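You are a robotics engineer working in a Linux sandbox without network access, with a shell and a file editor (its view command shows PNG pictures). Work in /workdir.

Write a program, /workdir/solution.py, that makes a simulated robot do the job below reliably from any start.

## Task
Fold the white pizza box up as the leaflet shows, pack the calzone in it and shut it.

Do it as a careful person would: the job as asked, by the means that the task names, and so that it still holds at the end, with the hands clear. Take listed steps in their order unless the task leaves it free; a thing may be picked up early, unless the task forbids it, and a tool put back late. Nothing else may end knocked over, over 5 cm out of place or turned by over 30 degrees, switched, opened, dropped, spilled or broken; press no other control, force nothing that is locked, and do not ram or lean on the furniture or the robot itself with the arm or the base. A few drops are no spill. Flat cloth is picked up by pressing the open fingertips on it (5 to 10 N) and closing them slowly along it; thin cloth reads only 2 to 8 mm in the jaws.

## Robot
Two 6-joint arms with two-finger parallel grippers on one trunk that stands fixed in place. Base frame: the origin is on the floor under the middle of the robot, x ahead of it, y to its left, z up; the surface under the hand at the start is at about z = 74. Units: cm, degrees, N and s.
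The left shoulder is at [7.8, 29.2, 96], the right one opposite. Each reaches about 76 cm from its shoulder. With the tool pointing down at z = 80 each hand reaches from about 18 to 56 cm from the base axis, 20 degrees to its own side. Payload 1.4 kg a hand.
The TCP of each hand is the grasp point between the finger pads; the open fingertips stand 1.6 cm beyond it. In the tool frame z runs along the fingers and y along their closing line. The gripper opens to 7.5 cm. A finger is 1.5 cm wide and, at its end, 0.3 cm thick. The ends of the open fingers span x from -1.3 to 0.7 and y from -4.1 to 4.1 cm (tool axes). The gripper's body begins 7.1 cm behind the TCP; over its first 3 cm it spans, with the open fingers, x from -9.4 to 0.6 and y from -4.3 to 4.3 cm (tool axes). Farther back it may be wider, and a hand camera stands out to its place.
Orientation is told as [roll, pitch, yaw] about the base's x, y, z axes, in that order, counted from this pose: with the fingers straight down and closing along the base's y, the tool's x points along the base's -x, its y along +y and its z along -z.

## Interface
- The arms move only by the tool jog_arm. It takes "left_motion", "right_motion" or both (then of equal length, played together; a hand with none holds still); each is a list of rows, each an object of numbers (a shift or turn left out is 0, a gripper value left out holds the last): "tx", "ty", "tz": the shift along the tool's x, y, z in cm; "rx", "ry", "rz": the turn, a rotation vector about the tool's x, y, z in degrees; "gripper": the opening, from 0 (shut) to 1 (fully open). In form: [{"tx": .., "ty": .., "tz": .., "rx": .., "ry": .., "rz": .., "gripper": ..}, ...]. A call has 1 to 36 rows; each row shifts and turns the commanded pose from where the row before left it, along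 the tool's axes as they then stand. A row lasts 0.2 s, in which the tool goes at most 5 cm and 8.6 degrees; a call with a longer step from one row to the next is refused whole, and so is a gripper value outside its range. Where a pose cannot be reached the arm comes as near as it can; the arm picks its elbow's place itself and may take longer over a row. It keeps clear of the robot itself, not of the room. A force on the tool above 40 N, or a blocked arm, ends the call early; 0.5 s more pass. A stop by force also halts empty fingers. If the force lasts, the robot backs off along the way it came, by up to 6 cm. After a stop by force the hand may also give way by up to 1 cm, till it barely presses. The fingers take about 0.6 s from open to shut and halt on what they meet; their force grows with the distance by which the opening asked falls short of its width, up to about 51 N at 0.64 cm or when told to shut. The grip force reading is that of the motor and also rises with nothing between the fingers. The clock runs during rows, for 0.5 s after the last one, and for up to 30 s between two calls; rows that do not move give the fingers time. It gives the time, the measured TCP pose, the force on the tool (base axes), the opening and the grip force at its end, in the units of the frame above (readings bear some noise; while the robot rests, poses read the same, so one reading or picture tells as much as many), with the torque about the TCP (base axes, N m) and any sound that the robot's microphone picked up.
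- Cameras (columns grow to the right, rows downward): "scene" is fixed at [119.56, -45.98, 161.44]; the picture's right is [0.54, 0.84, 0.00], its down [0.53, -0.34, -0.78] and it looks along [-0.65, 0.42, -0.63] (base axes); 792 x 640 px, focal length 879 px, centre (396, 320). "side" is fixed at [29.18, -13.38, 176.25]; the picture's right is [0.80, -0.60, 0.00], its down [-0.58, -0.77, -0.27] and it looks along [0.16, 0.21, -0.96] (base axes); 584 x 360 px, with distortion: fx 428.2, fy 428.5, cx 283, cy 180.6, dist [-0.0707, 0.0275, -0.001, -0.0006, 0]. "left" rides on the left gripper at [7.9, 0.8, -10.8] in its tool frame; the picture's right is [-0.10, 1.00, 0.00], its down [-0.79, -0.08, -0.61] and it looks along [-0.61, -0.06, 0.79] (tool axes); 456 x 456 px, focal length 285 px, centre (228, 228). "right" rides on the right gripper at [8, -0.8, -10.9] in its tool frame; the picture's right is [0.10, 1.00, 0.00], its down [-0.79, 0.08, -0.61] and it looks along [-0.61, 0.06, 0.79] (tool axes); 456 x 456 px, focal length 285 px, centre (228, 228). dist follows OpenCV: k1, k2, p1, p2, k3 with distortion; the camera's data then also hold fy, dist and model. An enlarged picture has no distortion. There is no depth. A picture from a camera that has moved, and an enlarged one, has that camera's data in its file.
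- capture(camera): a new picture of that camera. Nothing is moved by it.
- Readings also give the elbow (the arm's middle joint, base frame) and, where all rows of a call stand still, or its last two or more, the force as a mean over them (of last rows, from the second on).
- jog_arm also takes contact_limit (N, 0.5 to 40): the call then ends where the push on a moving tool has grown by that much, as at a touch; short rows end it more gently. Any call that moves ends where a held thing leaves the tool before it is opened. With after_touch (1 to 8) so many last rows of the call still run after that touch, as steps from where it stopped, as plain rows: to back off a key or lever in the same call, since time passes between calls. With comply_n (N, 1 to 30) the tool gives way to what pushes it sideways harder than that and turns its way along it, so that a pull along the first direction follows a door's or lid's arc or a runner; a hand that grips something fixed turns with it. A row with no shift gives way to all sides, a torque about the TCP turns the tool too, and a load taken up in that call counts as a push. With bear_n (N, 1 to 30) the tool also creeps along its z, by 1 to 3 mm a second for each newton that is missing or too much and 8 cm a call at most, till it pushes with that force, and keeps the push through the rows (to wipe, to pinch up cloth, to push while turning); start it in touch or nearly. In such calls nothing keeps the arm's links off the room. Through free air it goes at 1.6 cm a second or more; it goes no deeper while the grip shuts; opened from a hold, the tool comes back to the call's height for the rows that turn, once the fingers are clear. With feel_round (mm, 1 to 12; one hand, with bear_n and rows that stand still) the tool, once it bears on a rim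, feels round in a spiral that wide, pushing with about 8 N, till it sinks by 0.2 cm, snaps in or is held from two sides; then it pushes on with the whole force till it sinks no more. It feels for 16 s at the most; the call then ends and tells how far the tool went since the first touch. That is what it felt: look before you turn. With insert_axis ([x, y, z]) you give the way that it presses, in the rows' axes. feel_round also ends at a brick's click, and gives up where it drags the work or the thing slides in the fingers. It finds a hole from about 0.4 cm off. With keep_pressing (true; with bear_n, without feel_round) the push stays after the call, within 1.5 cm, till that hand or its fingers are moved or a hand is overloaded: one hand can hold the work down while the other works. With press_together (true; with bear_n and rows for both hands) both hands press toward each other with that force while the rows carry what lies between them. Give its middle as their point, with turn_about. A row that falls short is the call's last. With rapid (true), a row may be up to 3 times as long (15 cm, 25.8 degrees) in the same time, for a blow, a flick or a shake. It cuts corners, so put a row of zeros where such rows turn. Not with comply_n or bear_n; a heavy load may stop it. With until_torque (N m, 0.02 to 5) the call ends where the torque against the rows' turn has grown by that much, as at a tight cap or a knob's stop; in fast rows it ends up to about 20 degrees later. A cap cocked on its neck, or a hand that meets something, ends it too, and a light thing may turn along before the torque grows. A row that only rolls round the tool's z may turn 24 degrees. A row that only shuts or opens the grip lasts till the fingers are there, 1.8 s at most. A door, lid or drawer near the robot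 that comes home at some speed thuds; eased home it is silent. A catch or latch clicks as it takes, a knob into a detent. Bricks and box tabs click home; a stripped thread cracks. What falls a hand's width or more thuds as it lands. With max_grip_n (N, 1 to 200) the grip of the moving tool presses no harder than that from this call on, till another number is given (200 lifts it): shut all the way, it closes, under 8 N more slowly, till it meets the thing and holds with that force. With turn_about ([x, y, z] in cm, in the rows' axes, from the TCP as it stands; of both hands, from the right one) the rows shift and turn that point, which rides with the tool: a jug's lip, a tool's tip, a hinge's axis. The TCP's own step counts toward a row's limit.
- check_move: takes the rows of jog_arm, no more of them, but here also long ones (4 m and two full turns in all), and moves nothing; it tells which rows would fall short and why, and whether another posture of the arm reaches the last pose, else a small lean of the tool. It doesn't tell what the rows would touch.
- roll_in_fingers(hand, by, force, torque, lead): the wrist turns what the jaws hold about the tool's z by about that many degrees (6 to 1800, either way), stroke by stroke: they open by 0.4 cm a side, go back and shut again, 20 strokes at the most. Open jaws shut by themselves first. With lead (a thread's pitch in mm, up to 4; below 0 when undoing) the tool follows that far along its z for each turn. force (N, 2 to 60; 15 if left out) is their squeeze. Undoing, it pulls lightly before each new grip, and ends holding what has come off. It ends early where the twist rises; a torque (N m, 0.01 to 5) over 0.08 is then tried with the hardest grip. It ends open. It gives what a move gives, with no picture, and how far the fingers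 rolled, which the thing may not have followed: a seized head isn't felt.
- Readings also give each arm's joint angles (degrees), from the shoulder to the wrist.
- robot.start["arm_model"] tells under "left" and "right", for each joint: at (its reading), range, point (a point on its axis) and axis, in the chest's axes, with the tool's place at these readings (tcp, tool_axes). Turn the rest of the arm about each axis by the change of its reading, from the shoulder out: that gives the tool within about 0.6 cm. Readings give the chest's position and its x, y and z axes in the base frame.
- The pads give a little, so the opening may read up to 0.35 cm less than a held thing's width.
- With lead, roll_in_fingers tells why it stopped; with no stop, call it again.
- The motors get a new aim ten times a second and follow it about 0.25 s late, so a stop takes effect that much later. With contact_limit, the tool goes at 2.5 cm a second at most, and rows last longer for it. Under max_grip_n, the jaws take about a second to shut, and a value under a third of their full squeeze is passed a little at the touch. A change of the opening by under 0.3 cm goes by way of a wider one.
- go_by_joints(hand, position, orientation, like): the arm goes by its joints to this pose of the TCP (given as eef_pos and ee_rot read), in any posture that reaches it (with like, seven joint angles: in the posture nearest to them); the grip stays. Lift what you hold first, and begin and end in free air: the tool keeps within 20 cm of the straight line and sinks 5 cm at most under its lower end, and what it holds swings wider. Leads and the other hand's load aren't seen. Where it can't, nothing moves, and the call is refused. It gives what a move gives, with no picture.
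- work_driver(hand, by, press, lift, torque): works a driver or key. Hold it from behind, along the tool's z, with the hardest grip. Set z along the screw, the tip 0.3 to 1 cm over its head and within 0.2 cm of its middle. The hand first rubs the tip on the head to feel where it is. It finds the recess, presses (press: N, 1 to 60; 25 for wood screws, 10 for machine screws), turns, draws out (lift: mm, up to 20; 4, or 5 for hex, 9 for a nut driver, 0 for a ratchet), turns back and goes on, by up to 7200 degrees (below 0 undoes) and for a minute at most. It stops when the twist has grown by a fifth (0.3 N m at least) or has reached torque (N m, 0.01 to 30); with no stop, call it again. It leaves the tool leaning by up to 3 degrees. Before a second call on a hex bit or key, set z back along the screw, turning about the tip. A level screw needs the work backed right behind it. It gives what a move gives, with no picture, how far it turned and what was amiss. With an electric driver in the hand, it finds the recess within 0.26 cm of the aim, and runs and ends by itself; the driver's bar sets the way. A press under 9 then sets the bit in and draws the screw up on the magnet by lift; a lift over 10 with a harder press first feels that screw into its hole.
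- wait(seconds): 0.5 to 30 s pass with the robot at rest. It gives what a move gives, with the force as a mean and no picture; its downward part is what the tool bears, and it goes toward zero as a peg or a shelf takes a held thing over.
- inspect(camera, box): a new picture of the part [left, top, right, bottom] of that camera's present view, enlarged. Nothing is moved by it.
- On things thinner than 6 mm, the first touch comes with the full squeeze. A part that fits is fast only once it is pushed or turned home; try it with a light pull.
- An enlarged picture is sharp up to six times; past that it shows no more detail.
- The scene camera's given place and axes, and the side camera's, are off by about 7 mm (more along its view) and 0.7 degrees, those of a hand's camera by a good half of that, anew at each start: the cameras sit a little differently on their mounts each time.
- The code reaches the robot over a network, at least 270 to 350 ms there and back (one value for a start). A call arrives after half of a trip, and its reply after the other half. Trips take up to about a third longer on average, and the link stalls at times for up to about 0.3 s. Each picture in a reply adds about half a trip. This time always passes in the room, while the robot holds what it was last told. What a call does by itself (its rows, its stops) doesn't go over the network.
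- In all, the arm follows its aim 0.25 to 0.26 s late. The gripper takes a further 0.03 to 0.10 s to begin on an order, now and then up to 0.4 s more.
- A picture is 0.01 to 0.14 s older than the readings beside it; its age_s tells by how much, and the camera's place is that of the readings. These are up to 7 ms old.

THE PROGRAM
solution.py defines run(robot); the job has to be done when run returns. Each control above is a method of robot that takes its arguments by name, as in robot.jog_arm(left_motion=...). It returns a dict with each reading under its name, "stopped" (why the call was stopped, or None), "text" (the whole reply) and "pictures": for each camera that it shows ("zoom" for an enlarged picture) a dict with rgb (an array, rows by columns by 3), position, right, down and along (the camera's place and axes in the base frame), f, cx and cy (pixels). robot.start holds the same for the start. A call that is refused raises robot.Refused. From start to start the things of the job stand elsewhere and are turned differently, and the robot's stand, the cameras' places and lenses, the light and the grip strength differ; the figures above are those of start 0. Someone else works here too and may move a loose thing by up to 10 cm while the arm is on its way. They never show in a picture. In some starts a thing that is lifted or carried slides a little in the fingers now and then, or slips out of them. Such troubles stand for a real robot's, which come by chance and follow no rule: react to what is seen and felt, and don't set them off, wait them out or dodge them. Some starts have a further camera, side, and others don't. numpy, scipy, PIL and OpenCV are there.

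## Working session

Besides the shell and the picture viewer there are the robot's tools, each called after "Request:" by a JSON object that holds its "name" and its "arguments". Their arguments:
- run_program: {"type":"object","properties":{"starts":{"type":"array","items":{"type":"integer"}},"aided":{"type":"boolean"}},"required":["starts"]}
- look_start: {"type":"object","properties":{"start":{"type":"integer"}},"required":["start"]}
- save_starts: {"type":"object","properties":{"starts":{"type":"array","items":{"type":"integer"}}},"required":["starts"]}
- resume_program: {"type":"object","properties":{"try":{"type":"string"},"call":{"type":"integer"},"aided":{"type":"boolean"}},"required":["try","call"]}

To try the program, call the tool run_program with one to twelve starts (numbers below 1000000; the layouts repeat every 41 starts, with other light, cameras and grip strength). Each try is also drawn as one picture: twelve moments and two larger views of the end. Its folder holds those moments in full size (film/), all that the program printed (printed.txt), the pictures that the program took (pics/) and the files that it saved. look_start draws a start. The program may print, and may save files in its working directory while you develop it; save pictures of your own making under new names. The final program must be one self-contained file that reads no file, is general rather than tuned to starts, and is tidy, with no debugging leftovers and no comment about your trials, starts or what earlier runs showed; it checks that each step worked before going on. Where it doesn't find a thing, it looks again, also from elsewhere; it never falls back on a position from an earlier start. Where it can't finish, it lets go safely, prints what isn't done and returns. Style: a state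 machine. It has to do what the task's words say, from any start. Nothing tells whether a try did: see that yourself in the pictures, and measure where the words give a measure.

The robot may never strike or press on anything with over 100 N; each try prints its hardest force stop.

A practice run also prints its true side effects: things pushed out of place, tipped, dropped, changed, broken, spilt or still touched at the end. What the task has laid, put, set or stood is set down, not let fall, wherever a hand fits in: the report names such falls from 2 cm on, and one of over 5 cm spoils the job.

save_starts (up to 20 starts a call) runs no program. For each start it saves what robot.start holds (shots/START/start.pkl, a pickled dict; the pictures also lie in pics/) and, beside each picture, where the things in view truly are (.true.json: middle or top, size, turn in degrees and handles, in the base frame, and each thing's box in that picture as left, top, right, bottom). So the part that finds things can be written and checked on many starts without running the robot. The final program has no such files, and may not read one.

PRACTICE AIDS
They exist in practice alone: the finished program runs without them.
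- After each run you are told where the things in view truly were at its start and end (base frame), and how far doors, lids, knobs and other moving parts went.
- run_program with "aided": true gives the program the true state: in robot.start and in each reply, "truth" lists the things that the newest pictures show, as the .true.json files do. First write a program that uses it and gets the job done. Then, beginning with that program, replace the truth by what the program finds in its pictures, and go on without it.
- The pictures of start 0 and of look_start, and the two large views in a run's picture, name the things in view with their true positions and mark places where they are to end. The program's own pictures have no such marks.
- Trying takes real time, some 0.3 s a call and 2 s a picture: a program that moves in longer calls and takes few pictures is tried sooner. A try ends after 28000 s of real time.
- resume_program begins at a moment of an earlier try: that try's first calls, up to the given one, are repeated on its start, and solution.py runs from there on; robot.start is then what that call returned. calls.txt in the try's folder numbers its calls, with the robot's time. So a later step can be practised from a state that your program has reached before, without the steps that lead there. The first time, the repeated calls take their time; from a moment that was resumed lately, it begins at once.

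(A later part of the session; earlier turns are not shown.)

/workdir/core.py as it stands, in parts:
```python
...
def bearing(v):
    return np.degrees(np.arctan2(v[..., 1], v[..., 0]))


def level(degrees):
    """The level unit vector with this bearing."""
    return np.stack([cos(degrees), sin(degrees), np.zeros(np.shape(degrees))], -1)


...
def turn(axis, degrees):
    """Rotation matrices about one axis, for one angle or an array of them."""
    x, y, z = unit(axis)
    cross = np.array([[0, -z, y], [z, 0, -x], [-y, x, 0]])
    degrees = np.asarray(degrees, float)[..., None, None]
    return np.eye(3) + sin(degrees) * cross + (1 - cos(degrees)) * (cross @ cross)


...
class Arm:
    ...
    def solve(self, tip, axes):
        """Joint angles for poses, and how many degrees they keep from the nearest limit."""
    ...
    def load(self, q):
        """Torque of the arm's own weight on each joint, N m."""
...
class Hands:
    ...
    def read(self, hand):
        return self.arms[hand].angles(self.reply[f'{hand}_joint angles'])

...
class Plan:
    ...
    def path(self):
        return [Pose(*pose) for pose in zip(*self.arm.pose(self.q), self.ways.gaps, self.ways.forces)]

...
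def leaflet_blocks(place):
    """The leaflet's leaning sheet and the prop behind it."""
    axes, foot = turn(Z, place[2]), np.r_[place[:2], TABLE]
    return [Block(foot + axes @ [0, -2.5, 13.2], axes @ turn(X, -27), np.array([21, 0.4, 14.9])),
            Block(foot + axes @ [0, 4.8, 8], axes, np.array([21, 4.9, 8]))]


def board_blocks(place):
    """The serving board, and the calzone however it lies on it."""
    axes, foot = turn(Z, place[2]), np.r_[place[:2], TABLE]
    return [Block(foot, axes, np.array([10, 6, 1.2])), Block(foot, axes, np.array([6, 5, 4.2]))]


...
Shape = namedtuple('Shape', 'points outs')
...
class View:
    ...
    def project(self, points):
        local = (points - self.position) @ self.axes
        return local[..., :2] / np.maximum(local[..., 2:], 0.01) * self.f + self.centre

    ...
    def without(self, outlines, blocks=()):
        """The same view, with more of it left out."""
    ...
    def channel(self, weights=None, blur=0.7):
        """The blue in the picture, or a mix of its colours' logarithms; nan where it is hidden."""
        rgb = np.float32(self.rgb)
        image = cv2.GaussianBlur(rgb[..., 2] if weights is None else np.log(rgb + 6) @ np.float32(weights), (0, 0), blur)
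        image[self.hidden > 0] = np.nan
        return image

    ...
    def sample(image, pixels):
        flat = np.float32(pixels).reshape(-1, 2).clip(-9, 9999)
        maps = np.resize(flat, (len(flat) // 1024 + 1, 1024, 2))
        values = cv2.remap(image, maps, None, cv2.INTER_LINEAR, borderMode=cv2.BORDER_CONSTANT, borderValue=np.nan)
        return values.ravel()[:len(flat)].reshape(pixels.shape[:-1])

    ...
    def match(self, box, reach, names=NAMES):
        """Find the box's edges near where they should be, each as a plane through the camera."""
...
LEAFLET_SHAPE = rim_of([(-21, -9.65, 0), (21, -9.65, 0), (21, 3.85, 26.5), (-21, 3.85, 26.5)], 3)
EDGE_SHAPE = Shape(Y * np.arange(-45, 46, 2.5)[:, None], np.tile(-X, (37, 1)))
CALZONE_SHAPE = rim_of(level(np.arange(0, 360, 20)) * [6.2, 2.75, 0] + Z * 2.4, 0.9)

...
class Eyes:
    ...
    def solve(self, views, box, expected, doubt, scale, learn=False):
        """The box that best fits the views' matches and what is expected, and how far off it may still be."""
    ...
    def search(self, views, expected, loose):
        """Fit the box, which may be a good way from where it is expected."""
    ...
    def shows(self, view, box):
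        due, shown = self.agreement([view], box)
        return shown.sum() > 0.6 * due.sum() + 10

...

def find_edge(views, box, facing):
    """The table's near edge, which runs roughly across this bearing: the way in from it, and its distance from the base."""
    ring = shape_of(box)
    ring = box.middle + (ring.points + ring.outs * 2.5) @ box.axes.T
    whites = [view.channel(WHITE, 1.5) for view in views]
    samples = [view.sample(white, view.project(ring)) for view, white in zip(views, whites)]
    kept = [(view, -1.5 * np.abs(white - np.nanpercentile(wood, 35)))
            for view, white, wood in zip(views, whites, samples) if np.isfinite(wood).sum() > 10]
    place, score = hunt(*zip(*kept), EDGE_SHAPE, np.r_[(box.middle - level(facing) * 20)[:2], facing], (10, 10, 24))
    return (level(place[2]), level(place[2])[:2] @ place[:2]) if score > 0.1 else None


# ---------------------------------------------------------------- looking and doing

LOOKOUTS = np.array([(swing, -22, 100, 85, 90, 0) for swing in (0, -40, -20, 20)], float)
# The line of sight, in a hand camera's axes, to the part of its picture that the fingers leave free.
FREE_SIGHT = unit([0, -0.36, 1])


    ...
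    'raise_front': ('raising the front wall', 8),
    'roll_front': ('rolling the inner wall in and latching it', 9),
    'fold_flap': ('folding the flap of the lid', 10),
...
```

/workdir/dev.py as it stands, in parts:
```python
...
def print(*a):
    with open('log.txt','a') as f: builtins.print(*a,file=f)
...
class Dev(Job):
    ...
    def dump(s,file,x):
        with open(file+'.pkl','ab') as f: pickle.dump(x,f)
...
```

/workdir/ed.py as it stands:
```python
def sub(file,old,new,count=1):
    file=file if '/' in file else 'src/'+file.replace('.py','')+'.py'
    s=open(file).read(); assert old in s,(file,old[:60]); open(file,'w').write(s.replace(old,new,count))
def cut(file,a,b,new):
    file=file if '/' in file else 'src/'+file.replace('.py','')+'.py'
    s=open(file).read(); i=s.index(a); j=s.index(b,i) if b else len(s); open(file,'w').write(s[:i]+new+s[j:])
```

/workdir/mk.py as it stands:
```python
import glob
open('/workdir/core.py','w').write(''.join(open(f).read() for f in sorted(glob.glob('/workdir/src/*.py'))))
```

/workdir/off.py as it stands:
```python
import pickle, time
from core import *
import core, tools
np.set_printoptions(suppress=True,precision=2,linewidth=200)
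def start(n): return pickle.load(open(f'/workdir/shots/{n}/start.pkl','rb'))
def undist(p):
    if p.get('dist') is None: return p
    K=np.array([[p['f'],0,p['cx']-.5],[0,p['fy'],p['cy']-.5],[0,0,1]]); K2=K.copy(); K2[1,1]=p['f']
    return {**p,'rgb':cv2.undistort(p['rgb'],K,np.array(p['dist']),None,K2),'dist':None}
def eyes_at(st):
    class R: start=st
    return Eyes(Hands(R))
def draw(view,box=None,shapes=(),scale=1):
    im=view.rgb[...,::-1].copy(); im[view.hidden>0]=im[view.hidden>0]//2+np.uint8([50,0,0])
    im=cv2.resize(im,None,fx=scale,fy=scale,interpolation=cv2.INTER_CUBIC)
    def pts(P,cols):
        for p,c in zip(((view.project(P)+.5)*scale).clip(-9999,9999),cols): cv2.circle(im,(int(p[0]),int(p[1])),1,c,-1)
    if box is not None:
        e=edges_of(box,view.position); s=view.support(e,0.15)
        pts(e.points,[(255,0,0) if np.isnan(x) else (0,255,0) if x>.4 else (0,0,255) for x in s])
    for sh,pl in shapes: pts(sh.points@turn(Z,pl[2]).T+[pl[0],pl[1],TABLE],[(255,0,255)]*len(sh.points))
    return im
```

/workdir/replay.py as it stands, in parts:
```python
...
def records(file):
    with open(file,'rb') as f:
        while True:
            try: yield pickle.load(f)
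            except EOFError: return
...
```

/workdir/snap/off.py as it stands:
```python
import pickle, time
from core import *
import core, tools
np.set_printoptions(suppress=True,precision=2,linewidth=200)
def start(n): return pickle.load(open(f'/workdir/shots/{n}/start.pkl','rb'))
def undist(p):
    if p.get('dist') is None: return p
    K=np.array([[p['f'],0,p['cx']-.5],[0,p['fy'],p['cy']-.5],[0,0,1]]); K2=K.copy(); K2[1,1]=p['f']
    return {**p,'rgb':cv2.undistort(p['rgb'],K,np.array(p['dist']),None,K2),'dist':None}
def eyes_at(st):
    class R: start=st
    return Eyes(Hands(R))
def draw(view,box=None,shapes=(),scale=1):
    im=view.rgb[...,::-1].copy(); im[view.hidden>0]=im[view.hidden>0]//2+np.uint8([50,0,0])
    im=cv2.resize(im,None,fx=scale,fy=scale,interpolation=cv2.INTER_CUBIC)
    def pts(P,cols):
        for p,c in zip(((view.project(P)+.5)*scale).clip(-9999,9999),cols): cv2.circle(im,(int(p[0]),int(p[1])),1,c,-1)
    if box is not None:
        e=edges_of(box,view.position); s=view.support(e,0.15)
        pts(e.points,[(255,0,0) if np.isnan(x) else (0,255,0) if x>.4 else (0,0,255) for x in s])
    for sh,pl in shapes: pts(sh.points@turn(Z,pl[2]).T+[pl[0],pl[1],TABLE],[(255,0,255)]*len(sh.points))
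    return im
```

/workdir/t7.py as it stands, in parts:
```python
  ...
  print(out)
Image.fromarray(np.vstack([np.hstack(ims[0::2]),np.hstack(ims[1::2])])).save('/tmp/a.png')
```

```bash
cd /workdir; grep ' roll_front ' runs/087_start130/trace.txt | awk '$1>882 && $1<962' | sed -e 's/ roll_front//' -e 's/goal//' | cut -c1-150; echo; for n in 129 145 136; do grep ' roll_front ' runs/087_start$n/trace.txt | sed -e 's/ roll_front//' -e 's/goal//' | tail -n 9 | cut -c1-150; echo; done
```

```text
887 l (4.0 3.0 3.5) lag(-0.1 0.2 -0.2) rot(0 -0 1) f(0 0 0) w0.00 | fw52 iw74 b(0.1 -0.2 -0.1) 
889 l (4.0 3.0 0.5) lag(0.2 -0.5 0.4) rot(-1 -0 -0) f(0 0 -16) w0.00 | b(0.1 -0.2 -0.1) 
893 r (-5.0 -11.9 9.3) lag(-0.0 -0.0 -0.3) rot(-0 -0 -0) f(0 0 0) w4.10 | b(0.4 0.0 -0.0) 
895 r (-5.0 -11.3 5.1) lag(0.1 0.0 -0.1) rot(0 -0 0) f(0 0 0) w4.10 | b(0.4 0.0 -0.0) 
897 r (-5.0 -10.8 6.9) lag(0.2 -0.3 0.3) rot(-1 -1 0) f(-0 1 0) w4.10 | b(0.4 0.0 -0.0) 
899 r (-5.0 -8.8 6.7) lag(-0.1 -0.4 -0.4) rot(-1 -0 0) f(1 1 1) w4.10 | b(0.4 0.0 -0.0) 
901 r (-5.0 -8.8 6.7) lag(-0.1 -0.4 -0.3) rot(-1 0 0) f(1 0 1) w4.10 | b(0.4 0.0 -0.0) 
903 r (-5.0 -7.5 5.8) lag(-0.1 -0.5 -1.0) rot(-1 -0 1) f(-0 3 -1) w4.10 | fw60 wt43 iw77 b(0.4 0.0 -0.0) 
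905 r (-5.0 -7.5 5.8) lag(-0.1 -0.6 -0.8) rot(-1 -0 1) f(-1 3 -4) w4.09 | b(0.4 0.0 -0.0) 
907 r (-5.0 -7.5 5.8) lag(-0.1 -0.6 -0.8) rot(-1 -0 1) f(-2 3 -6) w4.08 | b(0.4 0.0 -0.0) 
909 r (-5.0 -7.5 4.7) lag(-0.2 -0.7 -1.4) rot(-1 -1 2) f(-2 3 -10) w3.92 | b(0.4 0.0 -0.0) 
911 r (-5.0 -7.5 4.7) lag(-0.2 -0.7 -1.4) rot(-1 -1 2) f(-2 3 -11) w3.92 | b(0.4 0.0 -0.0) 
913 r (-5.0 -7.5 4.7) lag(-0.2 -0.7 -1.4) rot(-1 -1 2) f(-2 3 -11) w3.92 | b(0.4 0.0 -0.0) 
915 r (-5.0 -7.7 3.9) lag(-0.1 -0.8 -1.8) rot(-1 -0 2) f(-2 3 -11) w3.40 | lfe94 b(0.4 0.0 -0.0) 
917 r (-5.0 -7.7 3.9) lag(-0.1 -0.8 -1.8) rot(-2 -0 2) f(-2 3 -11) w3.40 | b(0.4 0.0 -0.0) 
919 r (-5.0 -7.7 3.9) lag(-0.1 -0.8 -1.8) rot(-2 -0 2) f(-2 3 -11) w3.40 | b(0.4 0.0 -0.0) 
921 r (-5.0 -8.0 3.1) lag(-0.1 -0.9 -2.4) rot(-2 -1 2) f(-2 3 -11) w2.51 | rfe94 b(0.4 0.0 -0.0) 
923 r (-5.0 -8.0 3.1) lag(-0.1 -0.9 -2.4) rot(-2 -1 2) f(-2 3 -11) w2.51 | b(0.3 0.1 -0.0) 
925 r (-5.0 -8.0 3.1) lag(-0.1 -0.9 -2.4) rot(-2 -1 2) f(-2 3 -11) w2.51 | b(0.3 0.1 -0.0) 
927 r (-5.0 -8.4 2.5) lag(0.0 -0.8 -2.8) rot(-2 -1 2) f(-2 3 -11) w1.49 | b(0.3 0.1 -0.0) 
929 r (-5.0 -8.4 2.5) lag(-0.0 -0.8 -2.8) rot(-2 -1 2) f(-2 3 -11) w1.47 | b(0.3 0.1 -0.3) 
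931 r (-5.0 -8.4 2.5) lag(-0.0 -0.8 -2.8) rot(-2 -1 2) f(-2 3 -11) w1.47 | b(0.3 0.1 -0.3) 
933 r (-5.0 -8.7 2.0) lag(0.1 -0.4 -3.4) rot(-1 -1 1) f(0 0 0) w0.00 | lfe96 b(0.3 0.1 -0.3) 
935 r (-5.0 -8.7 2.0) lag(0.4 -0.4 -3.1) rot(-2 -4 3) f(0 0 -20) w0.00 | b(0.3 0.1 -0.3) 
937 r (-5.0 -8.7 2.0) lag(0.6 -0.9 -3.1) rot(-3 -4 4) f(0 0 -20) w1.27 | lfe94 b(0.3 0.1 -0.6) 
939 r (-5.0 -8.7 2.0) lag(0.3 -1.7 -3.4) rot(-4 -2 2) f(0 0 0) w0.00 | fw62 wt36 iw84 b(0.3 0.1 -0.7) 
941 r (-5.0 -8.7 2.0) lag(0.7 -1.8 -3.0) rot(-5 -5 6) f(0 0 -22) w0.00 | wt33 iw88 b(0.3 -0.0 -0.7) 
943 r (-5.0 -8.7 2.0) lag(0.8 -2.4 -3.1) rot(-7 -6 7) f(0 0 -22) w1.22 | b(0.2 -0.0 -0.7) 
945 r (-5.0 -8.7 2.0) lag(0.6 -2.1 -3.4) rot(-4 -2 3) f(0 0 0) w0.00 | b(0.2 -0.0 -0.9) 
947 r (-5.0 -8.7 2.0) lag(1.2 -2.3 -3.0) rot(-6 -7 7) f(0 0 -25) w0.00 | wt29 iw91 b(0.2 -0.0 -1.0) 
949 r (-5.0 -8.7 2.0) lag(1.2 -2.9 -3.0) rot(-8 -7 8) f(0 0 -25) w1.21 | b(0.2 -0.0 -1.0) 
951 r (-5.0 -8.7 2.0) lag(1.0 -2.3 -3.4) rot(-5 -5 4) f(0 0 0) w0.00 | b(0.1 -0.1 -1.0) 
953 r (-5.0 -8.7 2.0) lag(1.5 -2.3 -2.8) rot(-6 -7 6) f(0 0 -28) w0.00 | fw63 b(0.1 -0.1 -1.3) 
955 r (-5.0 -8.7 2.0) lag(1.5 -3.0 -2.9) rot(-7 -8 8) f(0 0 -28) w1.21 | b(0.1 -0.1 -1.4) 
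957 r (-5.0 -8.7 10.5) lag(0.3 -0.3 0.4) rot(-0 -1 1) f(0 0 0) w3.21 | fw51 wt37 iw74 lfe92 rfe91 b(0.1 -0.1 -1.3) 

435 r (-5.0 -8.7 2.0) lag(0.4 0.3 -0.6) rot(1 -1 0) f(0 0 -20) w1.30 | wt69 iw109 lfe90 b(0.5 -0.1 -0.2) 
437 r (-5.0 -8.7 2.0) lag(-0.3 0.3 -1.0) rot(-1 -0 -2) f(0 0 0) w1.13 | wt58 iw121 b(0.8 -0.0 0.5) 
439 r (-5.0 -8.7 2.0) lag(-0.2 0.4 0.1) rot(1 1 -3) f(0 0 -22) w1.16 | wt70 iw108 b(0.8 0.1 0.5) 
441 r (-5.0 -8.7 2.0) lag(-0.1 0.2 -0.1) rot(0 0 -2) f(0 0 -22) w1.36 | b(0.8 0.1 0.5) 
443 r (-5.0 -8.7 2.0) lag(-1.8 -0.1 -0.3) rot(-5 3 -4) f(0 0 0) w1.48 | wt59 iw120 b(1.3 0.7 3.3) 
445 r (-5.0 -8.7 2.0) lag(-1.3 -0.2 -0.2) rot(-0 3 -2) f(0 0 0) w0.81 | b(1.1 0.5 2.1) 
447 r (-5.0 -8.7 2.0) lag(-0.9 -0.1 0.5) rot(-1 3 -2) f(0 0 -28) w0.96 | wt80 iw100 b(1.1 0.4 1.8) 
449 r (-5.0 -8.7 2.0) lag(-0.8 -0.2 0.4) rot(-1 2 -0) f(0 0 -28) w1.39 | wt88 iw92 b(1.1 0.4 1.8) 
451 r (-5.0 -8.7 10.5) lag(0.2 0.3 0.7) rot(1 -1 0) f(0 0 0) w3.39 | b(1.1 0.4 1.8) 

551 r (-5.0 -7.4 5.8) lag(0.4 -0.0 -0.4) rot(-0 -1 -0) f(1 3 -4) w4.12 | iw63 b(-0.1 0.3 -0.5) 
553 r (-5.0 -7.5 4.7) lag(0.2 -0.2 0.1) rot(-1 0 -0) f(1 3 -7) w4.03 | iw93 lfe96 rfe96 b(-0.0 0.3 -0.5) 
555 r (-5.0 -7.7 3.9) lag(0.1 -0.2 0.2) rot(-0 1 -0) f(2 3 -6) w3.75 | wt15 iw116 b(-0.0 0.3 -0.5) 
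557 r (-5.0 -8.0 3.1) lag(0.0 -0.1 -0.1) rot(-1 0 -0) f(2 3 -6) w2.45 | iw129 lfe90 rfe91 b(-0.0 0.3 -0.5) 
559 r (-5.0 -8.4 2.5) lag(-0.1 -0.3 -0.4) rot(-1 0 -0) f(2 3 -6) w1.77 | wt27 iw134 b(-0.0 0.3 -0.5) 
561 r (-5.0 -8.7 2.0) lag(0.1 0.2 -0.9) rot(0 -0 -0) f(0 0 0) w0.82 | wt56 iw123 b(-0.0 0.3 -0.5) 
563 r (-5.0 -8.7 2.0) lag(0.2 0.3 -0.7) rot(0 -1 0) f(0 0 -20) w0.82 | wt58 iw121 b(-0.1 0.3 -0.5) 
565 r (-5.0 -8.7 2.0) lag(0.2 0.4 -0.5) rot(0 -1 0) f(0 0 -20) w1.30 | wt82 iw98 b(-0.1 0.3 -0.5) 
567 r (-5.0 -8.7 10.5) lag(0.4 0.3 0.4) rot(0 -0 -0) f(0 0 0) w3.30 | wt87 iw92 b(-0.1 0.3 -0.5) 

447 r (-4.9 -8.4 2.5) lag(0.2 -0.1 -0.3) rot(-1 -1 0) f(0 0 0) w1.82 | fw89 wt74 iw95 ls88 lfe90 b(-0.2 0.1 -1.0) stopped in row 1 (right hand): the h
449 r (-4.9 -8.6 2.0) lag(0.2 -0.4 -0.7) rot(-0 -1 0) f(0 0 0) w0.88 | wt72 iw108 b(-0.2 0.3 -0.8) 
451 r (-4.9 -8.6 2.0) lag(0.5 -0.3 -0.4) rot(-1 -2 1) f(0 0 -20) w0.88 | b(-0.2 0.3 -1.1) 
453 r (-4.9 -8.6 2.0) lag(0.5 -0.2 -0.4) rot(-1 -2 1) f(0 0 -20) w1.29 | wt70 b(-0.2 0.3 -0.8) 
455 r (-4.9 -8.6 2.0) lag(-1.2 -0.3 -0.4) rot(-3 3 -2) f(0 0 0) w0.97 | wt64 iw115 bw2 b(0.6 0.5 1.8) tilt2 
457 r (-4.9 -8.6 2.0) lag(-0.9 -0.6 0.3) rot(-0 3 -2) f(0 0 0) w0.94 | wt82 iw99 bw-0 b(0.6 0.7 0.8) stopped in row 10 (right hand): the held thing le
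459 r (-4.9 -8.6 2.0) lag(-0.6 -0.4 0.5) rot(-1 2 -1) f(0 0 -22) w0.92 | b(0.7 0.7 0.5) tilt1 
461 r (-4.9 -8.6 2.0) lag(-0.6 -0.5 0.5) rot(-1 2 -1) f(0 0 -22) w1.33 | wt83 iw96 b(0.7 0.7 0.5) 
463 r (-4.9 -8.6 10.5) lag(0.3 0.2 0.5) rot(0 -1 0) f(0 0 0) w3.32 | wt85 iw94 b(0.5 0.9 -0.1) 
```

```bash
cd /workdir; grep -h 'edge (' runs/087_start125/log.txt | sed 's/.*edge/edge/'; grep -E '^(30[0-9]|31[0-9]|32[0-9]) ' runs/087_start125/trace.txt | cut -c1-150 | head -n 5; grep -h '!!' runs/087_start135/log.txt | cut -c1-160; ls runs/087_start125/pics | sed -n '100,125p' | tr '\n' ' '; cat why.py; cat mock.py
```

```text
edge (5, np.float64(17.8))
305 fold_ears r goal(-0.0 0.1 3.6) lag(-0.2 0.1 -0.4) rot(-0 0 0) f(0 0 0) w0.00 
306 fold_ears r goal(-0.0 0.1 0.6) lag(0.0 0.2 0.6) rot(0 -0 -0) f(0 0 -16) w0.00 
312 recover r goal(0.3 -1.1 10.0) lag(1.0 1.7 2.7) rot(6 -1 -1) f(0 0 0) w0.00 
319 fold_ears r goal(4.5 -5.0 3.3) lag(-0.2 -0.1 -0.1) rot(0 0 0) f(0 0 0) w0.00 
320 fold_ears r goal(4.5 -5.0 0.3) lag(-0.4 0.1 1.0) rot(-0 1 0) f(0 0 -16) w0.00 
  !! 88 ['stopped in row 15 (left hand): the held thing left the tool; the commanded pose is now the measured one']
  !! 463 ['heard: click, click']
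  !! 741 ['stopped in row 5 (right hand): the held thing left the tool; the commanded pose is now the measured one']
  !! 869 ['stopped in row 3 (left hand): the arm was blocked; the commanded pose is now the measured one']
  !! 871 ['heard: thud, thud']
106_left.png 108_left.json 108_left.png 109_right.json 109_right.png 110_zoom.json 110_zoom.png 111_zoom.json 111_zoom.png 115_left.json 115_left.png 126_left.json 126_left.png 127_right.json 127_right.png 128_zoom.json 128_zoom.png 129_zoom.json 129_zoom.png 133_left.json 133_left.png 137_right.json 137_right.png 162_left.json 162_left.png 163_right.json from dev import *
from builtins import print
def why(b,k):
    card=k.box.blocks(k.touched); out=[]
    for h in HANDS:
        arm=b.arms[h]; w=k.ways; axes=np.broadcast_to(w.axes,w.tips.shape+(3,))
        q,room=arm.solve(w.tips,axes); r=room.min(1); j=np.abs(np.diff(q,axis=1)).max((1,2))<60; best=np.argmax(r)
        m=np.argmin(room[best]); lim=np.minimum(q[best,m]-arm.limits[:,0],arm.limits[:,1]-q[best,m])
        P=feasible(arm,w,b.things,card,k.swept)
        s=f'{h[0]}: ik {((r>3)&j).sum()}/{len(r)} best {r.max():.0f}@{m} j{lim.argmin()+1}:{lim.min():.0f} clear {len(P)}'
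        g=(r>3)&j
        if g.any() and not P:
            B=arm.balls(q[g],w.gaps); f=lambda t,c,sw:clearance(B,t,c,sw).min(1).max()
            s+=f' [none {f([],[],()):.1f} things {f(b.things,[],()):.1f} card {f([],card,()):.1f} swept {f([],[],k.swept):.1f}]'
        if k.pins is not None: s+=f' pins {len(feasible(arm,k.pins,b.things,k.box.blocks(),most=120))}'
        out.append(s)
    print('  ',' | '.join(out),'=> %.1f'%b.choose(k)[0])
def bench(n=22):
    st=start(n)
    class R: start=st
    b=Bench(Hands(R,st)); b.things=things22(); b.edge=(level(45),14); return b
"""Planning-only run of the whole job on the saved layouts."""
from off import *
import sys, builtins
LAY=pickle.load(open('layouts.pkl','rb'))
class Fake:
    class Refused(Exception): pass
    def __init__(s,n):
        s.start=start(n); s.r={k:v for k,v in s.start.items() if k.endswith(('angles','width'))}; s.arms={h:Arm(s.start,h) for h in HANDS}; s.t=0; s.calls=0; s.hold=False
    def wait(s,seconds): s.t+=seconds; return {**s.r,'text':'','stopped':None}
    def jog_arm(s,**k):
        text=''
        for h,a in s.arms.items():
            rows=k.get(h+'_motion')
            if not rows: continue
            tip,R=a.pose(a.angles(s.r[h+'_joint angles'])); p=tcp(tip,R)
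            for r in rows:
                assert np.linalg.norm([r['tx'],r['ty'],r['tz']])<=5 and np.linalg.norm([r['rx'],r['ry'],r['rz']])<=8.6
                p=p+R@[r['tx'],r['ty'],r['tz']]; R=R@from_vector([r['rx'],r['ry'],r['rz']])
            q,room=a.solve(p+TIP*R[:,2],R); full=np.zeros(7); full[JOINTS]=MIDDLE+a.signs*(q-MIDDLE)
            s.r[h+'_joint angles']=full; s.r[h+'_grip_width']=max(rows[-1]['gripper']*JAWS,5*(k.get('max_grip_n')==5)); n=len(rows)
            if k.get('max_grip_n')==4: text='heard: click, click'
        s.t+=n*.2+.9; s.calls+=1
        return {**s.r,'text':text,'stopped':None}
class Mock(Job):
    def __init__(s,n):
        super().__init__(Fake(n)); lf,bd,ed,bx,cz=LAY[n]; s.log=[]
        s.leaflet=lf; s.board=np.r_[cz[:2],cz[2]]; s.edge=ed; s.box=Box(bx,bx[2]); s.cz=Lie(np.r_[cz[:2],TABLE+BOARD],cz[2]); s.t0=time.process_time()
        s.eyes.take=lambda *a:None
        for h in HANDS: s.travel(h,mirrored(LOOKOUTS[0],h),0)
    def look(s,expected,loose=()):
        s.unpin(); s.box=expected
        if loose: s.log.append(''.join(w[0] for w in loose[0].split())+f':{s.cost:.0f}')
    def choose(s,k):
        r=super().choose(k); s.cost=r[0]; return r
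    def aim(s,plan,ways): return nearest_path(ways(s.box),plan.path[1],0)
    def better_place(s,rate):
        t=time.process_time(); r=super().better_place(rate); t=time.process_time()-t
        if r: d=numbers_of(r)[:3]; s.log.append(f"[{d[0]:.0f},{d[1]:.0f},{d[2]:.0f} {t:.0f}s]")
        elif t>2: s.log.append(f'[stay {t:.0f}s]')
        return r
    def carry(s,p): s.log.append('C'+p[0].hand[0]); super().carry(p)
    def slide(s,p): s.log.append('S'); super().slide(p)
    def locate_calzone(s): return s.cz
    def see_calzone(s,*a):
        c=s.cz; s.cz=Lie(s.box.at(0,0,CARD),0); return c
    def recover(s):
        s.fails=getattr(s,'fails',0)+1
        if s.fails>2: raise KeyboardInterrupt
        return super().recover()
if __name__=='__main__':
  for n in map(int,sys.argv[1:]):
    m=Mock(n); core.print=lambda x:m.log.append('<'+x.replace('Trouble while ','')+'>')
    try: m.run('crease_front')
    except KeyboardInterrupt: pass
    print(n,f'cpu {time.process_time()-m.t0:.0f} sim {m.hands.robot.t:.0f} calls {m.hands.robot.calls}',' '.join(m.log).replace('The box is folded, the calzone is in it and the lid is shut.','DONE'),flush=True)
```

```bash
cd /workdir; python3 - <<'EOF'
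from PIL import Image
import glob
fs=sorted(glob.glob('runs/087_start125/pics/31[0-9]_*.png'))+sorted(glob.glob('runs/087_start125/pics/30[5-9]_*.png')); print(fs)
a=Image.open('runs/087_start125/pics/000_scene.png') if glob.glob('runs/087_start125/pics/000_scene.png') else None
print(sorted(glob.glob('runs/087_start125/film/*')))
EOF
python3 - <<'EOF'
import pickle,numpy as np
L=pickle.load(open('/workdir/layouts.pkl','rb'))
for n in range(30):
    lf,bd,ed,bx,cz=L[n]; print(n,'edge',round(np.degrees(np.arctan2(ed[0][1],ed[0][0]))),round(ed[1],1),'box',np.round(bx[:3]).astype(int),'leaf',np.round(lf).astype(int),'cz',np.round(cz).astype(int))
EOF
```

```text
['runs/087_start125/pics/305_left.png', 'runs/087_start125/pics/309_right.png']
['runs/087_start125/film/00_0s.png', 'runs/087_start125/film/01_31s.png', 'runs/087_start125/film/02_62s.png', 'runs/087_start125/film/03_119s.png', 'runs/087_start125/film/04_167s.png', 'runs/087_start125/film/05_221s.png', 'runs/087_start125/film/06_273s.png', 'runs/087_start125/film/07_354s.png', 'runs/087_start125/film/08_446s.png', 'runs/087_start125/film/09_634s.png', 'runs/087_start125/film/10_784s.png', 'runs/087_start125/film/11_944s.png']
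0 edge 46 14.6 box [35 15 70] leaf [ 57  37 -54] cz [ 59  -9 -80]
1 edge 46 19.3 box [47 19 75] leaf [ 64  45 -46] cz [ 69  -7 170]
2 edge 45 14 box [38  5 16] leaf [ 60  33 -53] cz [ 70 -14 -47]
3 edge 44 11.1 box [32 12 38] leaf [ 45  38 -61] cz [ 53 -13 169]
4 edge -1 34.0 box [ 49  17 -13] leaf [ 88  29 -97] cz [  54  -17 -132]
5 edge 45 9.7 box [29  7 46] leaf [ 58  24 -43] cz [ 67 -18  19]
6 edge 45 15.0 box [43 13 75] leaf [ 61  38 -53] cz [ 60 -13  24]
7 edge 44 16.0 box [40 10 66] leaf [ 51  43 -32] cz [ 59 -17  -6]
8 edge 46 9.2 box [32  8 24] leaf [ 40  47 -27] cz [  61  -10 -115]
9 edge 0 33.7 box [51 18 15] leaf [  85   21 -104] cz [ 60 -15 172]
10 edge 45 14.5 box [27 20 74] leaf [ 48  42 -44] cz [  47   -1 -128]
11 edge 0 29.8 box [ 49  19 -17] leaf [ 84  26 -90] cz [ 60 -19  72]
12 edge 45 14.8 box [34  8 21] leaf [ 55  38 -48] cz [ 60  -5 -93]
13 edge 46 13.9 box [25 16 38] leaf [ 55  46 -36] cz [ 62  -6 107]
14 edge 45 13.9 box [39  1 45] leaf [ 61  37 -58] cz [ 70 -17  92]
15 edge 0 33.8 box [46 19  2] leaf [ 80  21 -90] cz [  53  -20 -129]
16 edge 0 19.9 box [ 35  16 -17] leaf [ 68  15 -98] cz [ 55 -20 132]
17 edge 45 11.3 box [27 15 61] leaf [ 49  41 -37] cz [ 54  -8 -40]
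18 edge 0 29.6 box [ 49  18 -30] leaf [ 86  12 -87] cz [ 48 -22 129]
19 edge 45 14.5 box [39  8 21] leaf [ 62  29 -56] cz [ 58 -18  77]
20 edge 45 19.2 box [30 27 56] leaf [ 46  55 -27] cz [ 61   8 164]
21 edge 46 19.8 box [45  6 65] leaf [ 73  27 -61] cz [ 67 -18 153]
22 edge 47 13.6 box [38  3 48] leaf [ 52  41 -44] cz [  63  -18 -144]
23 edge 46 9.5 box [32  8 21] leaf [ 63  31 -44] cz [ 58 -12 161]
24 edge 45 14.4 box [39 13 17] leaf [ 65  34 -39] cz [ 68 -21 134]
25 edge 45 20.3 box [36 17 37] leaf [ 60  48 -49] cz [ 62  -5 174]
26 edge 45 11.4 box [31 16 39] leaf [ 54  36 -49] cz [ 57 -13 -12]
27 edge 41 16.1 box [30 21 81] leaf [ 59  35 -41] cz [53 -9 26]
28 edge 44 21.0 box [36 14 75] leaf [ 51  48 -32] cz [ 68   9 -39]
29 edge 46 10.0 box [34  6 49] leaf [ 65  27 -58] cz [  62  -11 -137]
```

```bash
cd /workdir; cat > t10.py <<'EOF'
from replay import *
import sys,re
L=pickle.load(open('layouts.pkl','rb'))
for folder in sorted(glob.glob('runs/08[4-7]_start*')):
    n=int(folder.split('start')[1]); 
    if not os.path.exists(folder+'/log.txt'): continue
    m=re.search(r'edge \((-?\d+), np.float64\(([\d.]+)\)',open(folder+'/log.txt').read())
    if m: ed=L[n%41][2]; builtins.print(folder[5:],m.groups(),round(bearing(ed[0])),ed[1],end=' | ')
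EOF
python3 t10.py; echo; cat replay.py
```

```text
"""Re-run the perception on the views that a run saved."""
from off import *
import json, glob, sys
from PIL import Image
def records(file):
    with open(file,'rb') as f:
        while True:
            try: yield pickle.load(f)
            except EOFError: return
def files(folder): return sorted((f[:-4] for f in glob.glob(folder+'/pics/*.png') if '/000_' not in f),key=lambda f:int(f.split('/')[-1].split('_')[0]))
def load(folder,r,offset=0):
    st=pickle.load(open(folder+'/start.pkl','rb')); e=eyes_at(st); e.errors={k:v.copy() for k,v in r['errors'].items()}; e.relax([]); views=[]; fs=files(folder)
    for t in r['taken']:
        e.hands.reply=t['reply']; f=fs[t['pic']-1+offset]
        assert f.endswith(t['camera'] if t['camera'] in HANDS else 'zoom')
        views.append(e.view_of(t['camera'],{**json.load(open(f+'.json')),'rgb':np.array(Image.open(f+'.png').convert('RGB'))},t['blocks']))
    return e,views
def offset_of(folder):
    rs=[t for r in records(folder+'/views.pkl') for t in r['taken']]; fs=files(folder)
    return max(range(0,len(fs)-rs[-1]['pic']+1),key=lambda o:sum(fs[t['pic']-1+o].endswith(t['camera'] if t['camera'] in HANDS else 'zoom') for t in rs))
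def short(k): return ''.join(w[0] for w in k.split())
def errs(box,r):
    d=numbers_of(box)-r['true']; d[:3]-=r['gauge']; d[2]=wrap(d[2]); e=dict(zip(NAMES[1:],d[3:])); e['inner wall']+=e.pop('wall top')
    return d[:3],e
def line(box,r):
    d,e=errs(box,r); return (f'{d}' if np.abs(d[:2]).max()>.5 or abs(d[2])>1.5 else '')+''.join(f' {short(k)}{v:+.0f}' for k,v in e.items() if abs(v)>4.5)Traceback (most recent call last):
  File "/workdir/t10.py", line 6, in <module>
    if not os.path.exists(folder+'/log.txt'): continue
           ^^
NameError: name 'os' is not defined. Did you mean: 'cos'? Or did you forget to import 'os'?
```

View /workdir/runs/087_start125/film/00_0s.png

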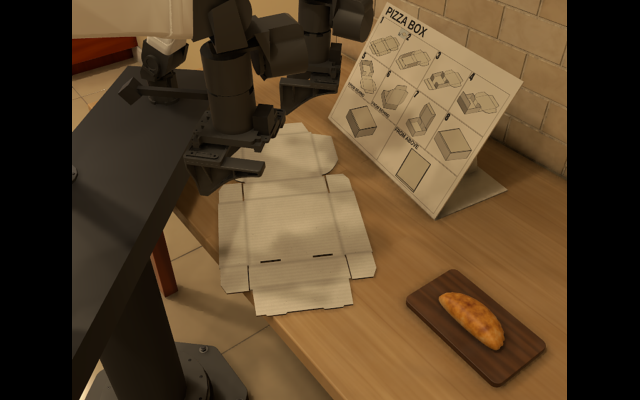

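```bash
cd /workdir; sed -i 's/import sys,re/import sys,re,os,builtins/' t10.py; python3 t10.py; echo; cat off.py | head -n 30; python3 - <<'EOF'
from replay import *
for r in records('runs/087_start125/views.pkl'):
    if r['kind'] in('survey','calibrate'): print(r['kind'],r.keys(),len(r['taken']),[t['camera'][0] for t in r['taken']])
print(list(records('runs/087_start125/state.pkl'))[0].keys())
EOF
```

```text
085_start123 ('48', '15.2') 46 14.610819692155125 | 085_start124 ('46', '20.5') 46 19.29036659401831 | 085_start127 ('1', '35.4') -1 33.97279708641336 | 085_start128 ('42', '10.9') 45 9.71216868488534 | 085_start134 ('0', '29.4') 0 29.806 | 085_start135 ('46', '14.8') 45 14.8 | 085_start142 ('48', '9.7') 45 14.5 | 085_start145 ('47', '13.2') 47 13.586172436854623 | 086_start123 ('47', '15.0') 46 14.610819692155125 | 086_start124 ('46', '20.5') 46 19.29036659401831 | 086_start125 ('5', '17.8') 45 14 | 086_start128 ('43', '10.8') 45 9.71216868488534 | 086_start135 ('46', '14.4') 45 14.8 | 086_start136 ('45', '13.1') 46 13.884324265971554 | 086_start145 ('46', '13.7') 47 13.586172436854623 | 086_start147 ('42', '15.9') 45 14.435680207870647 | 087_start123 ('48', '14.8') 46 14.610819692155125 | 087_start124 ('46', '20.5') 46 19.29036659401831 | 087_start125 ('5', '17.8') 45 14 | 087_start127 ('-2', '33.2') -1 33.97279708641336 | 087_start128 ('42', '11.6') 45 9.71216868488534 | 087_start129 ('45', '14.4') 45 14.98507631821215 | 087_start130 ('44', '15.5') 44 15.981868995229382 | 087_start135 ('46', '14.6') 45 14.8 | 087_start136 ('45', '13.1') 46 13.884324265971554 | 087_start142 ('49', '8.8') 45 14.5 | 087_start145 ('46', '13.5') 47 13.586172436854623 | 087_start147 ('42', '15.6') 45 14.435680207870647 | 
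import pickle, time
from core import *
import core, tools
np.set_printoptions(suppress=True,precision=2,linewidth=200)
def start(n): return pickle.load(open(f'/workdir/shots/{n}/start.pkl','rb'))
def undist(p):
    if p.get('dist') is None: return p
    K=np.array([[p['f'],0,p['cx']-.5],[0,p['fy'],p['cy']-.5],[0,0,1]]); K2=K.copy(); K2[1,1]=p['f']
    return {**p,'rgb':cv2.undistort(p['rgb'],K,np.array(p['dist']),None,K2),'dist':None}
def eyes_at(st):
    class R: start=st
    return Eyes(Hands(R))
def draw(view,box=None,shapes=(),scale=1):
    im=view.rgb[...,::-1].copy(); im[view.hidden>0]=im[view.hidden>0]//2+np.uint8([50,0,0])
    im=cv2.resize(im,None,fx=scale,fy=scale,interpolation=cv2.INTER_CUBIC)
    def pts(P,cols):
        for p,c in zip(((view.project(P)+.5)*scale).clip(-9999,9999),cols): cv2.circle(im,(int(p[0]),int(p[1])),1,c,-1)
    if box is not None:
        e=edges_of(box,view.position); s=view.support(e,0.15)
        pts(e.points,[(255,0,0) if np.isnan(x) else (0,255,0) if x>.4 else (0,0,255) for x in s])
    for sh,pl in shapes: pts(sh.points@turn(Z,pl[2]).T+[pl[0],pl[1],TABLE],[(255,0,255)]*len(sh.points))
    return im
survey dict_keys(['kind', 'taken', 'true']) 6 ['l', 'r', 's', 's', 'l', 'r']
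calibrate dict_keys(['kind', 'taken', 'true']) 16 ['l', 'l', 'l', 'l', 'l', 'l', 'l', 'l', 'r', 'r', 'r', 'r', 'r', 'r', 'r', 'r']
dict_keys(['call', 'state', 'errors', 'aim', 'goal', 'box', 'leaflet', 'board', 'edge', 'strokes', 'contents', 'gauge', 'interrupted'])
```

```bash
cd /workdir; cat > t10.py <<'EOF'
from replay import *
import sys,re,os,builtins
L=pickle.load(open('layouts.pkl','rb'))
def data(folder):
    rs=[r for r in records(folder+'/views.pkl') if r['kind'] in('survey','calibrate')]; st=next(records(folder+'/state.pkl'))
    e,views=load(folder,dict(errors=st['errors'],taken=[t for r in rs for t in r['taken']]))
    box=st['box']
    for reach in (.5,.25):
        for v in views: v.match(box,reach)
        e.solve(views,box,box,np.full(17,.01),reach/2)
    views=[v for v in views if e.shows(v,box)]
    things=leaflet_blocks(st['leaflet'])+board_blocks(st['board'])
    out=[v.without(map(box.outline,NAMES),things) for v in views]
    for v in out: v.__dict__.pop('blue',None); v.matches=None
    return out,box,st['leaflet'][2]+90
if __name__=='__main__':
  D={}
  for folder in sorted(glob.glob('runs/08[4-7]_start*'))+sorted(glob.glob('runs/07*_start*')):
    n=int(folder.split('start')[1])
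    if n in D or not os.path.exists(folder+'/state.pkl'): continue
    try: D[n]=data(folder); print(n,end=' ')
    except Exception as x: pass
  pickle.dump(D,open('/tmp/edges.pkl','wb'))
EOF
python3 t10.py; cat > t11.py <<'EOF'
from replay import *
D=pickle.load(open('/tmp/edges.pkl','rb')); ims=[]
for n in (125,142,128,147):
    views,box,facing=D[n]
    a,b=np.meshgrid(np.arange(-40,10,.25),np.arange(-50,50,.25),indexing='ij')
    P=box.middle+level(facing)*a[...,None]+level(facing+90)*b[...,None]
    C=[];G=[]
    for v in views:
        px=v.project(P); c=np.stack([v.sample(v.channel(w,1.0),px) for w in np.eye(3)],-1); C.append(c)
        G.append(np.minimum(np.linalg.norm(np.roll(c,2,0)-np.roll(c,-2,0),axis=-1),.4))
    m=np.nan_to_num(np.exp(np.nanmean(C,0))-6); g=np.nan_to_num(np.nansum(G,0)/(np.isfinite(G).sum(0)+1))*255/.3
    ims.append(np.vstack([m,np.repeat(g[...,None],3,-1)]).clip(0,255))
Image.fromarray(np.uint8(np.hstack(ims))).save('/tmp/a.png')
EOF
python3 t11.py 2>/dev/null
```

```text
123 124 127 128 134 135 142 145 125 136 147 129 130 41 45 53 42 46 52 63 82 94 
```

View /tmp/a.png

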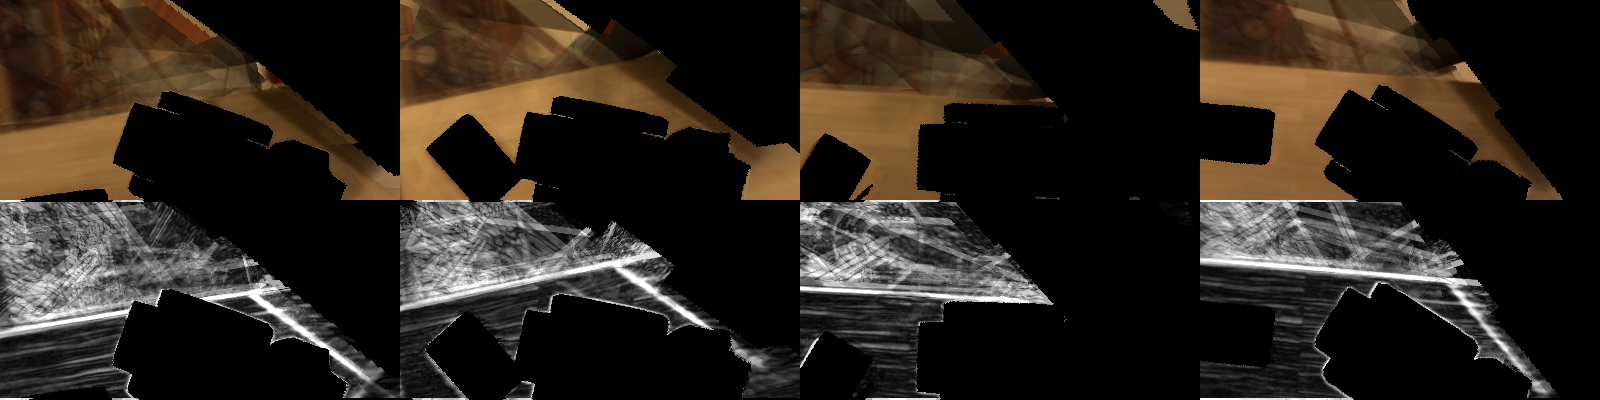

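```bash
cd /workdir; cat > /tmp/e.py <<'EOF'
from ed import *
cut('i_eyes','def find_edge(',None,'''def find_edge(views, box, facing):
    """The table's near edge, which runs roughly across this bearing: the way in from it, and its distance from the base.

    Laid on the table's plane, all pictures have a step there, with calm wood on one side and a jumble on the other.
    """
    grid = box.middle + np.moveaxis(np.mgrid[-46:8:0.25, -50:50:0.5, :1], 0, -1)[:, :, 0] @ turn(Z, facing).T
    colours = np.array([[view.sample(view.channel(colour, 1.0), view.project(grid)) for colour in (X, Z)] for view in views])
    steps = np.minimum(np.linalg.norm(colours[:, :, 2:] - colours[:, :, :-2], axis=1), 0.3)
    counts = np.isfinite(steps).sum(0)
    steps, points = (np.nansum(steps, 0) / (counts + 1))[counts > 1], grid[1:-1][counts > 1]
    best = (0.04, None)
    for inward in level(facing + np.arange(-27, 27, 0.5)):
        lines = np.int32(np.round((points @ inward + 50) / 0.25))
        profile = np.bincount(lines, steps) / (np.bincount(lines) + 12)
        scores = np.correlate(profile, np.r_[[0.5 / 20] * 20, 0.25, 0.5, 0.25, 0, [-1.5 / 19] * 19], 'same')
        best = max(best, (scores.max(), (inward, scores.argmax() * 0.25 - 50)), key=lambda found: found[0])
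    return best[1]
''')
sub('h_see',"EDGE_SHAPE = Shape(Y * np.arange(-45, 46, 2.5)[:, None], np.tile(-X, (37, 1)))\n","")
EOF
python3 /tmp/e.py; python3 mk.py; cat > t11.py <<'EOF'
from replay import *
D=pickle.load(open('/tmp/edges.pkl','rb')); L=pickle.load(open('layouts.pkl','rb'))
for n,(views,box,facing) in D.items():
    t=time.time(); e=find_edge(views,box,facing); ed=L[n%41][2]
    print(n,n%41,e and (round(bearing(e[0]),1),e[1]),round(bearing(ed[0])),round(ed[1],1),f'{time.time()-t:.1f}s',end=' | ')
EOF
python3 t11.py
```

```text
123 0 (np.float64(46.6), np.float64(15.75)) 46 14.6 0.1s | 124 1 (np.float64(45.1), np.float64(20.5)) 46 19.3 0.1s | 127 4 (np.float64(0.4), np.float64(35.25)) -1 34.0 0.1s | 128 5 (np.float64(44.0), np.float64(10.75)) 45 9.7 0.1s | 134 11 (np.float64(0.2), np.float64(30.75)) 0 29.8 0.1s | 135 12 (np.float64(45.6), np.float64(15.5)) 45 14.8 0.1s | 142 19 (np.float64(47.1), np.float64(10.5)) 45 14.5 0.2s | 145 22 (np.float64(46.3), np.float64(15.5)) 47 13.6 0.1s | 125 2 (np.float64(46.3), np.float64(15.5)) 45 14 0.1s | 136 13 (np.float64(44.8), np.float64(15.5)) 46 13.9 0.1s | 147 24 (np.float64(45.9), np.float64(14.5)) 45 14.4 0.1s | 129 6 (np.float64(44.8), np.float64(15.0)) 45 15.0 0.2s | 130 7 (np.float64(44.2), np.float64(15.25)) 44 16.0 0.1s | 41 0 (np.float64(47.3), np.float64(15.5)) 46 14.6 0.1s | 45 4 (np.float64(0.7), np.float64(35.25)) -1 34.0 0.1s | 53 12 (np.float64(45.6), np.float64(15.25)) 45 14.8 0.1s | 42 1 (np.float64(44.9), np.float64(20.75)) 46 19.3 0.1s | 46 5 (np.float64(44.5), np.float64(10.5)) 45 9.7 0.1s | 52 11 (np.float64(0.0), np.float64(30.5)) 0 29.8 0.1s | 63 22 (np.float64(45.8), np.float64(15.75)) 47 13.6 0.1s | 82 0 (np.float64(46.1), np.float64(15.75)) 46 14.6 0.1s | 94 12 (np.float64(45.6), np.float64(15.25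)) 45 14.8 0.1s | 
```

```bash
cd /workdir; cat whatif.py | head -n 30; cat t3.py
```

```text
"""Planning-only continuation from a state of a real run."""
from mock import *
from replay import records
import traceback, glob
class W(Mock):
    def __init__(s,folder,call):
        f=Fake(0); f.start=pickle.load(open(folder+'/start.pkl','rb')); f.arms={h:Arm(f.start,h) for h in HANDS}
        f.r=[r for r in records(folder+'/views.pkl') if r.get('call',0)<=call and r['taken']][-1]['taken'][-1]['reply']
        Job.__init__(s,f); s.hands.reply=dict(f.r); r=[r for r in records(folder+'/state.pkl') if r['call']==call][0]
        for k in ('box','leaflet','board','edge','strokes','contents'): setattr(s,k,r[k])
        s.eyes.errors=r['errors']; s.eyes.relax([]); s.hands.aim=r['aim']; s.hands.goal=r['goal']; s.state=r['state']; s.log=[]; s.eyes.take=lambda *a:None
        s.cz=Lie(np.r_[s.board[:2],TABLE+BOARD],s.board[2])
    def recover(s): raise KeyboardInterrupt
    def travel(s,hand,end,gap,grip=FULL_GRIP,polite=True):
        try: super().travel(hand,end,gap,grip,polite)
        except Trouble:
            h=s.hands; arm=s.arms[hand]; o=h.shells(OTHER[hand])
            builtins.print([f.name for f in traceback.extract_stack()][-5:],hand,'pin',s.pin and s.pin.hand,'box',numbers_of(s.box)[:3],'other',h.joints(OTHER[hand]).round())
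            for q in (h.joints(hand),end):
                sh=arm.shells(q,gap); b=sh[0]
                builtins.print('  ',q.round(),arm.pose(q)[0].round(),'things %.1f card %.1f trunk %.1f arms %.1f all %.1f'%((block_gap(b,s.things)-1-RADII).min(),(block_gap(b,s.box.blocks())-RADII).min(),trunk_gap(sh[1]),arm_gap(sh,o)-ARM_ROOM,clearance(b,s.things,s.box.blocks())))
            raise
if __name__=='__main__':
    m=W(glob.glob('runs/'+sys.argv[1])[0],int(sys.argv[2])); core.print=lambda x:m.log.append('<'+x.replace('Trouble while ','')+'>')
    try: m.run(m.state)
    except KeyboardInterrupt: pass
    builtins.print(' '.join(m.log))
from mock import *
import traceback
class M(Mock):
    def recover(s): raise KeyboardInterrupt
    def travel(s,hand,end,gap,grip=FULL_GRIP,polite=True):
        try: super().travel(hand,end,gap,grip,polite)
        except Trouble:
            h=s.hands; arm=s.arms[hand]; o=h.shells(OTHER[hand])
            print([f.name for f in traceback.extract_stack()][-5:],hand,'pin',s.pin and s.pin.hand,'box',numbers_of(s.box)[:3],'other',h.joints(OTHER[hand]).round())
            for q in (h.joints(hand),end):
                sh=arm.shells(q,gap); b=sh[0]
                print('  ',q.round(),arm.pose(q)[0].round(),'things %.1f card %.1f trunk %.1f arms %.1f all %.1f'%((block_gap(b,s.things)-1-RADII).min(),(block_gap(b,s.box.blocks())-RADII).min(),trunk_gap(sh[1]),arm_gap(sh,o)-ARM_ROOM,clearance(b,s.things,s.box.blocks())))
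            raise
for n in map(int,sys.argv[1:]):
    m=M(n); core.print=lambda x:m.log.append('<'+x.replace('Trouble while ','')+'>')
    try: m.run('crease_front')
    except KeyboardInterrupt: pass
    print(n,' '.join(m.log).replace('The box is folded, the calzone is in it and the lid is shut.','DONE'),flush=True)
```

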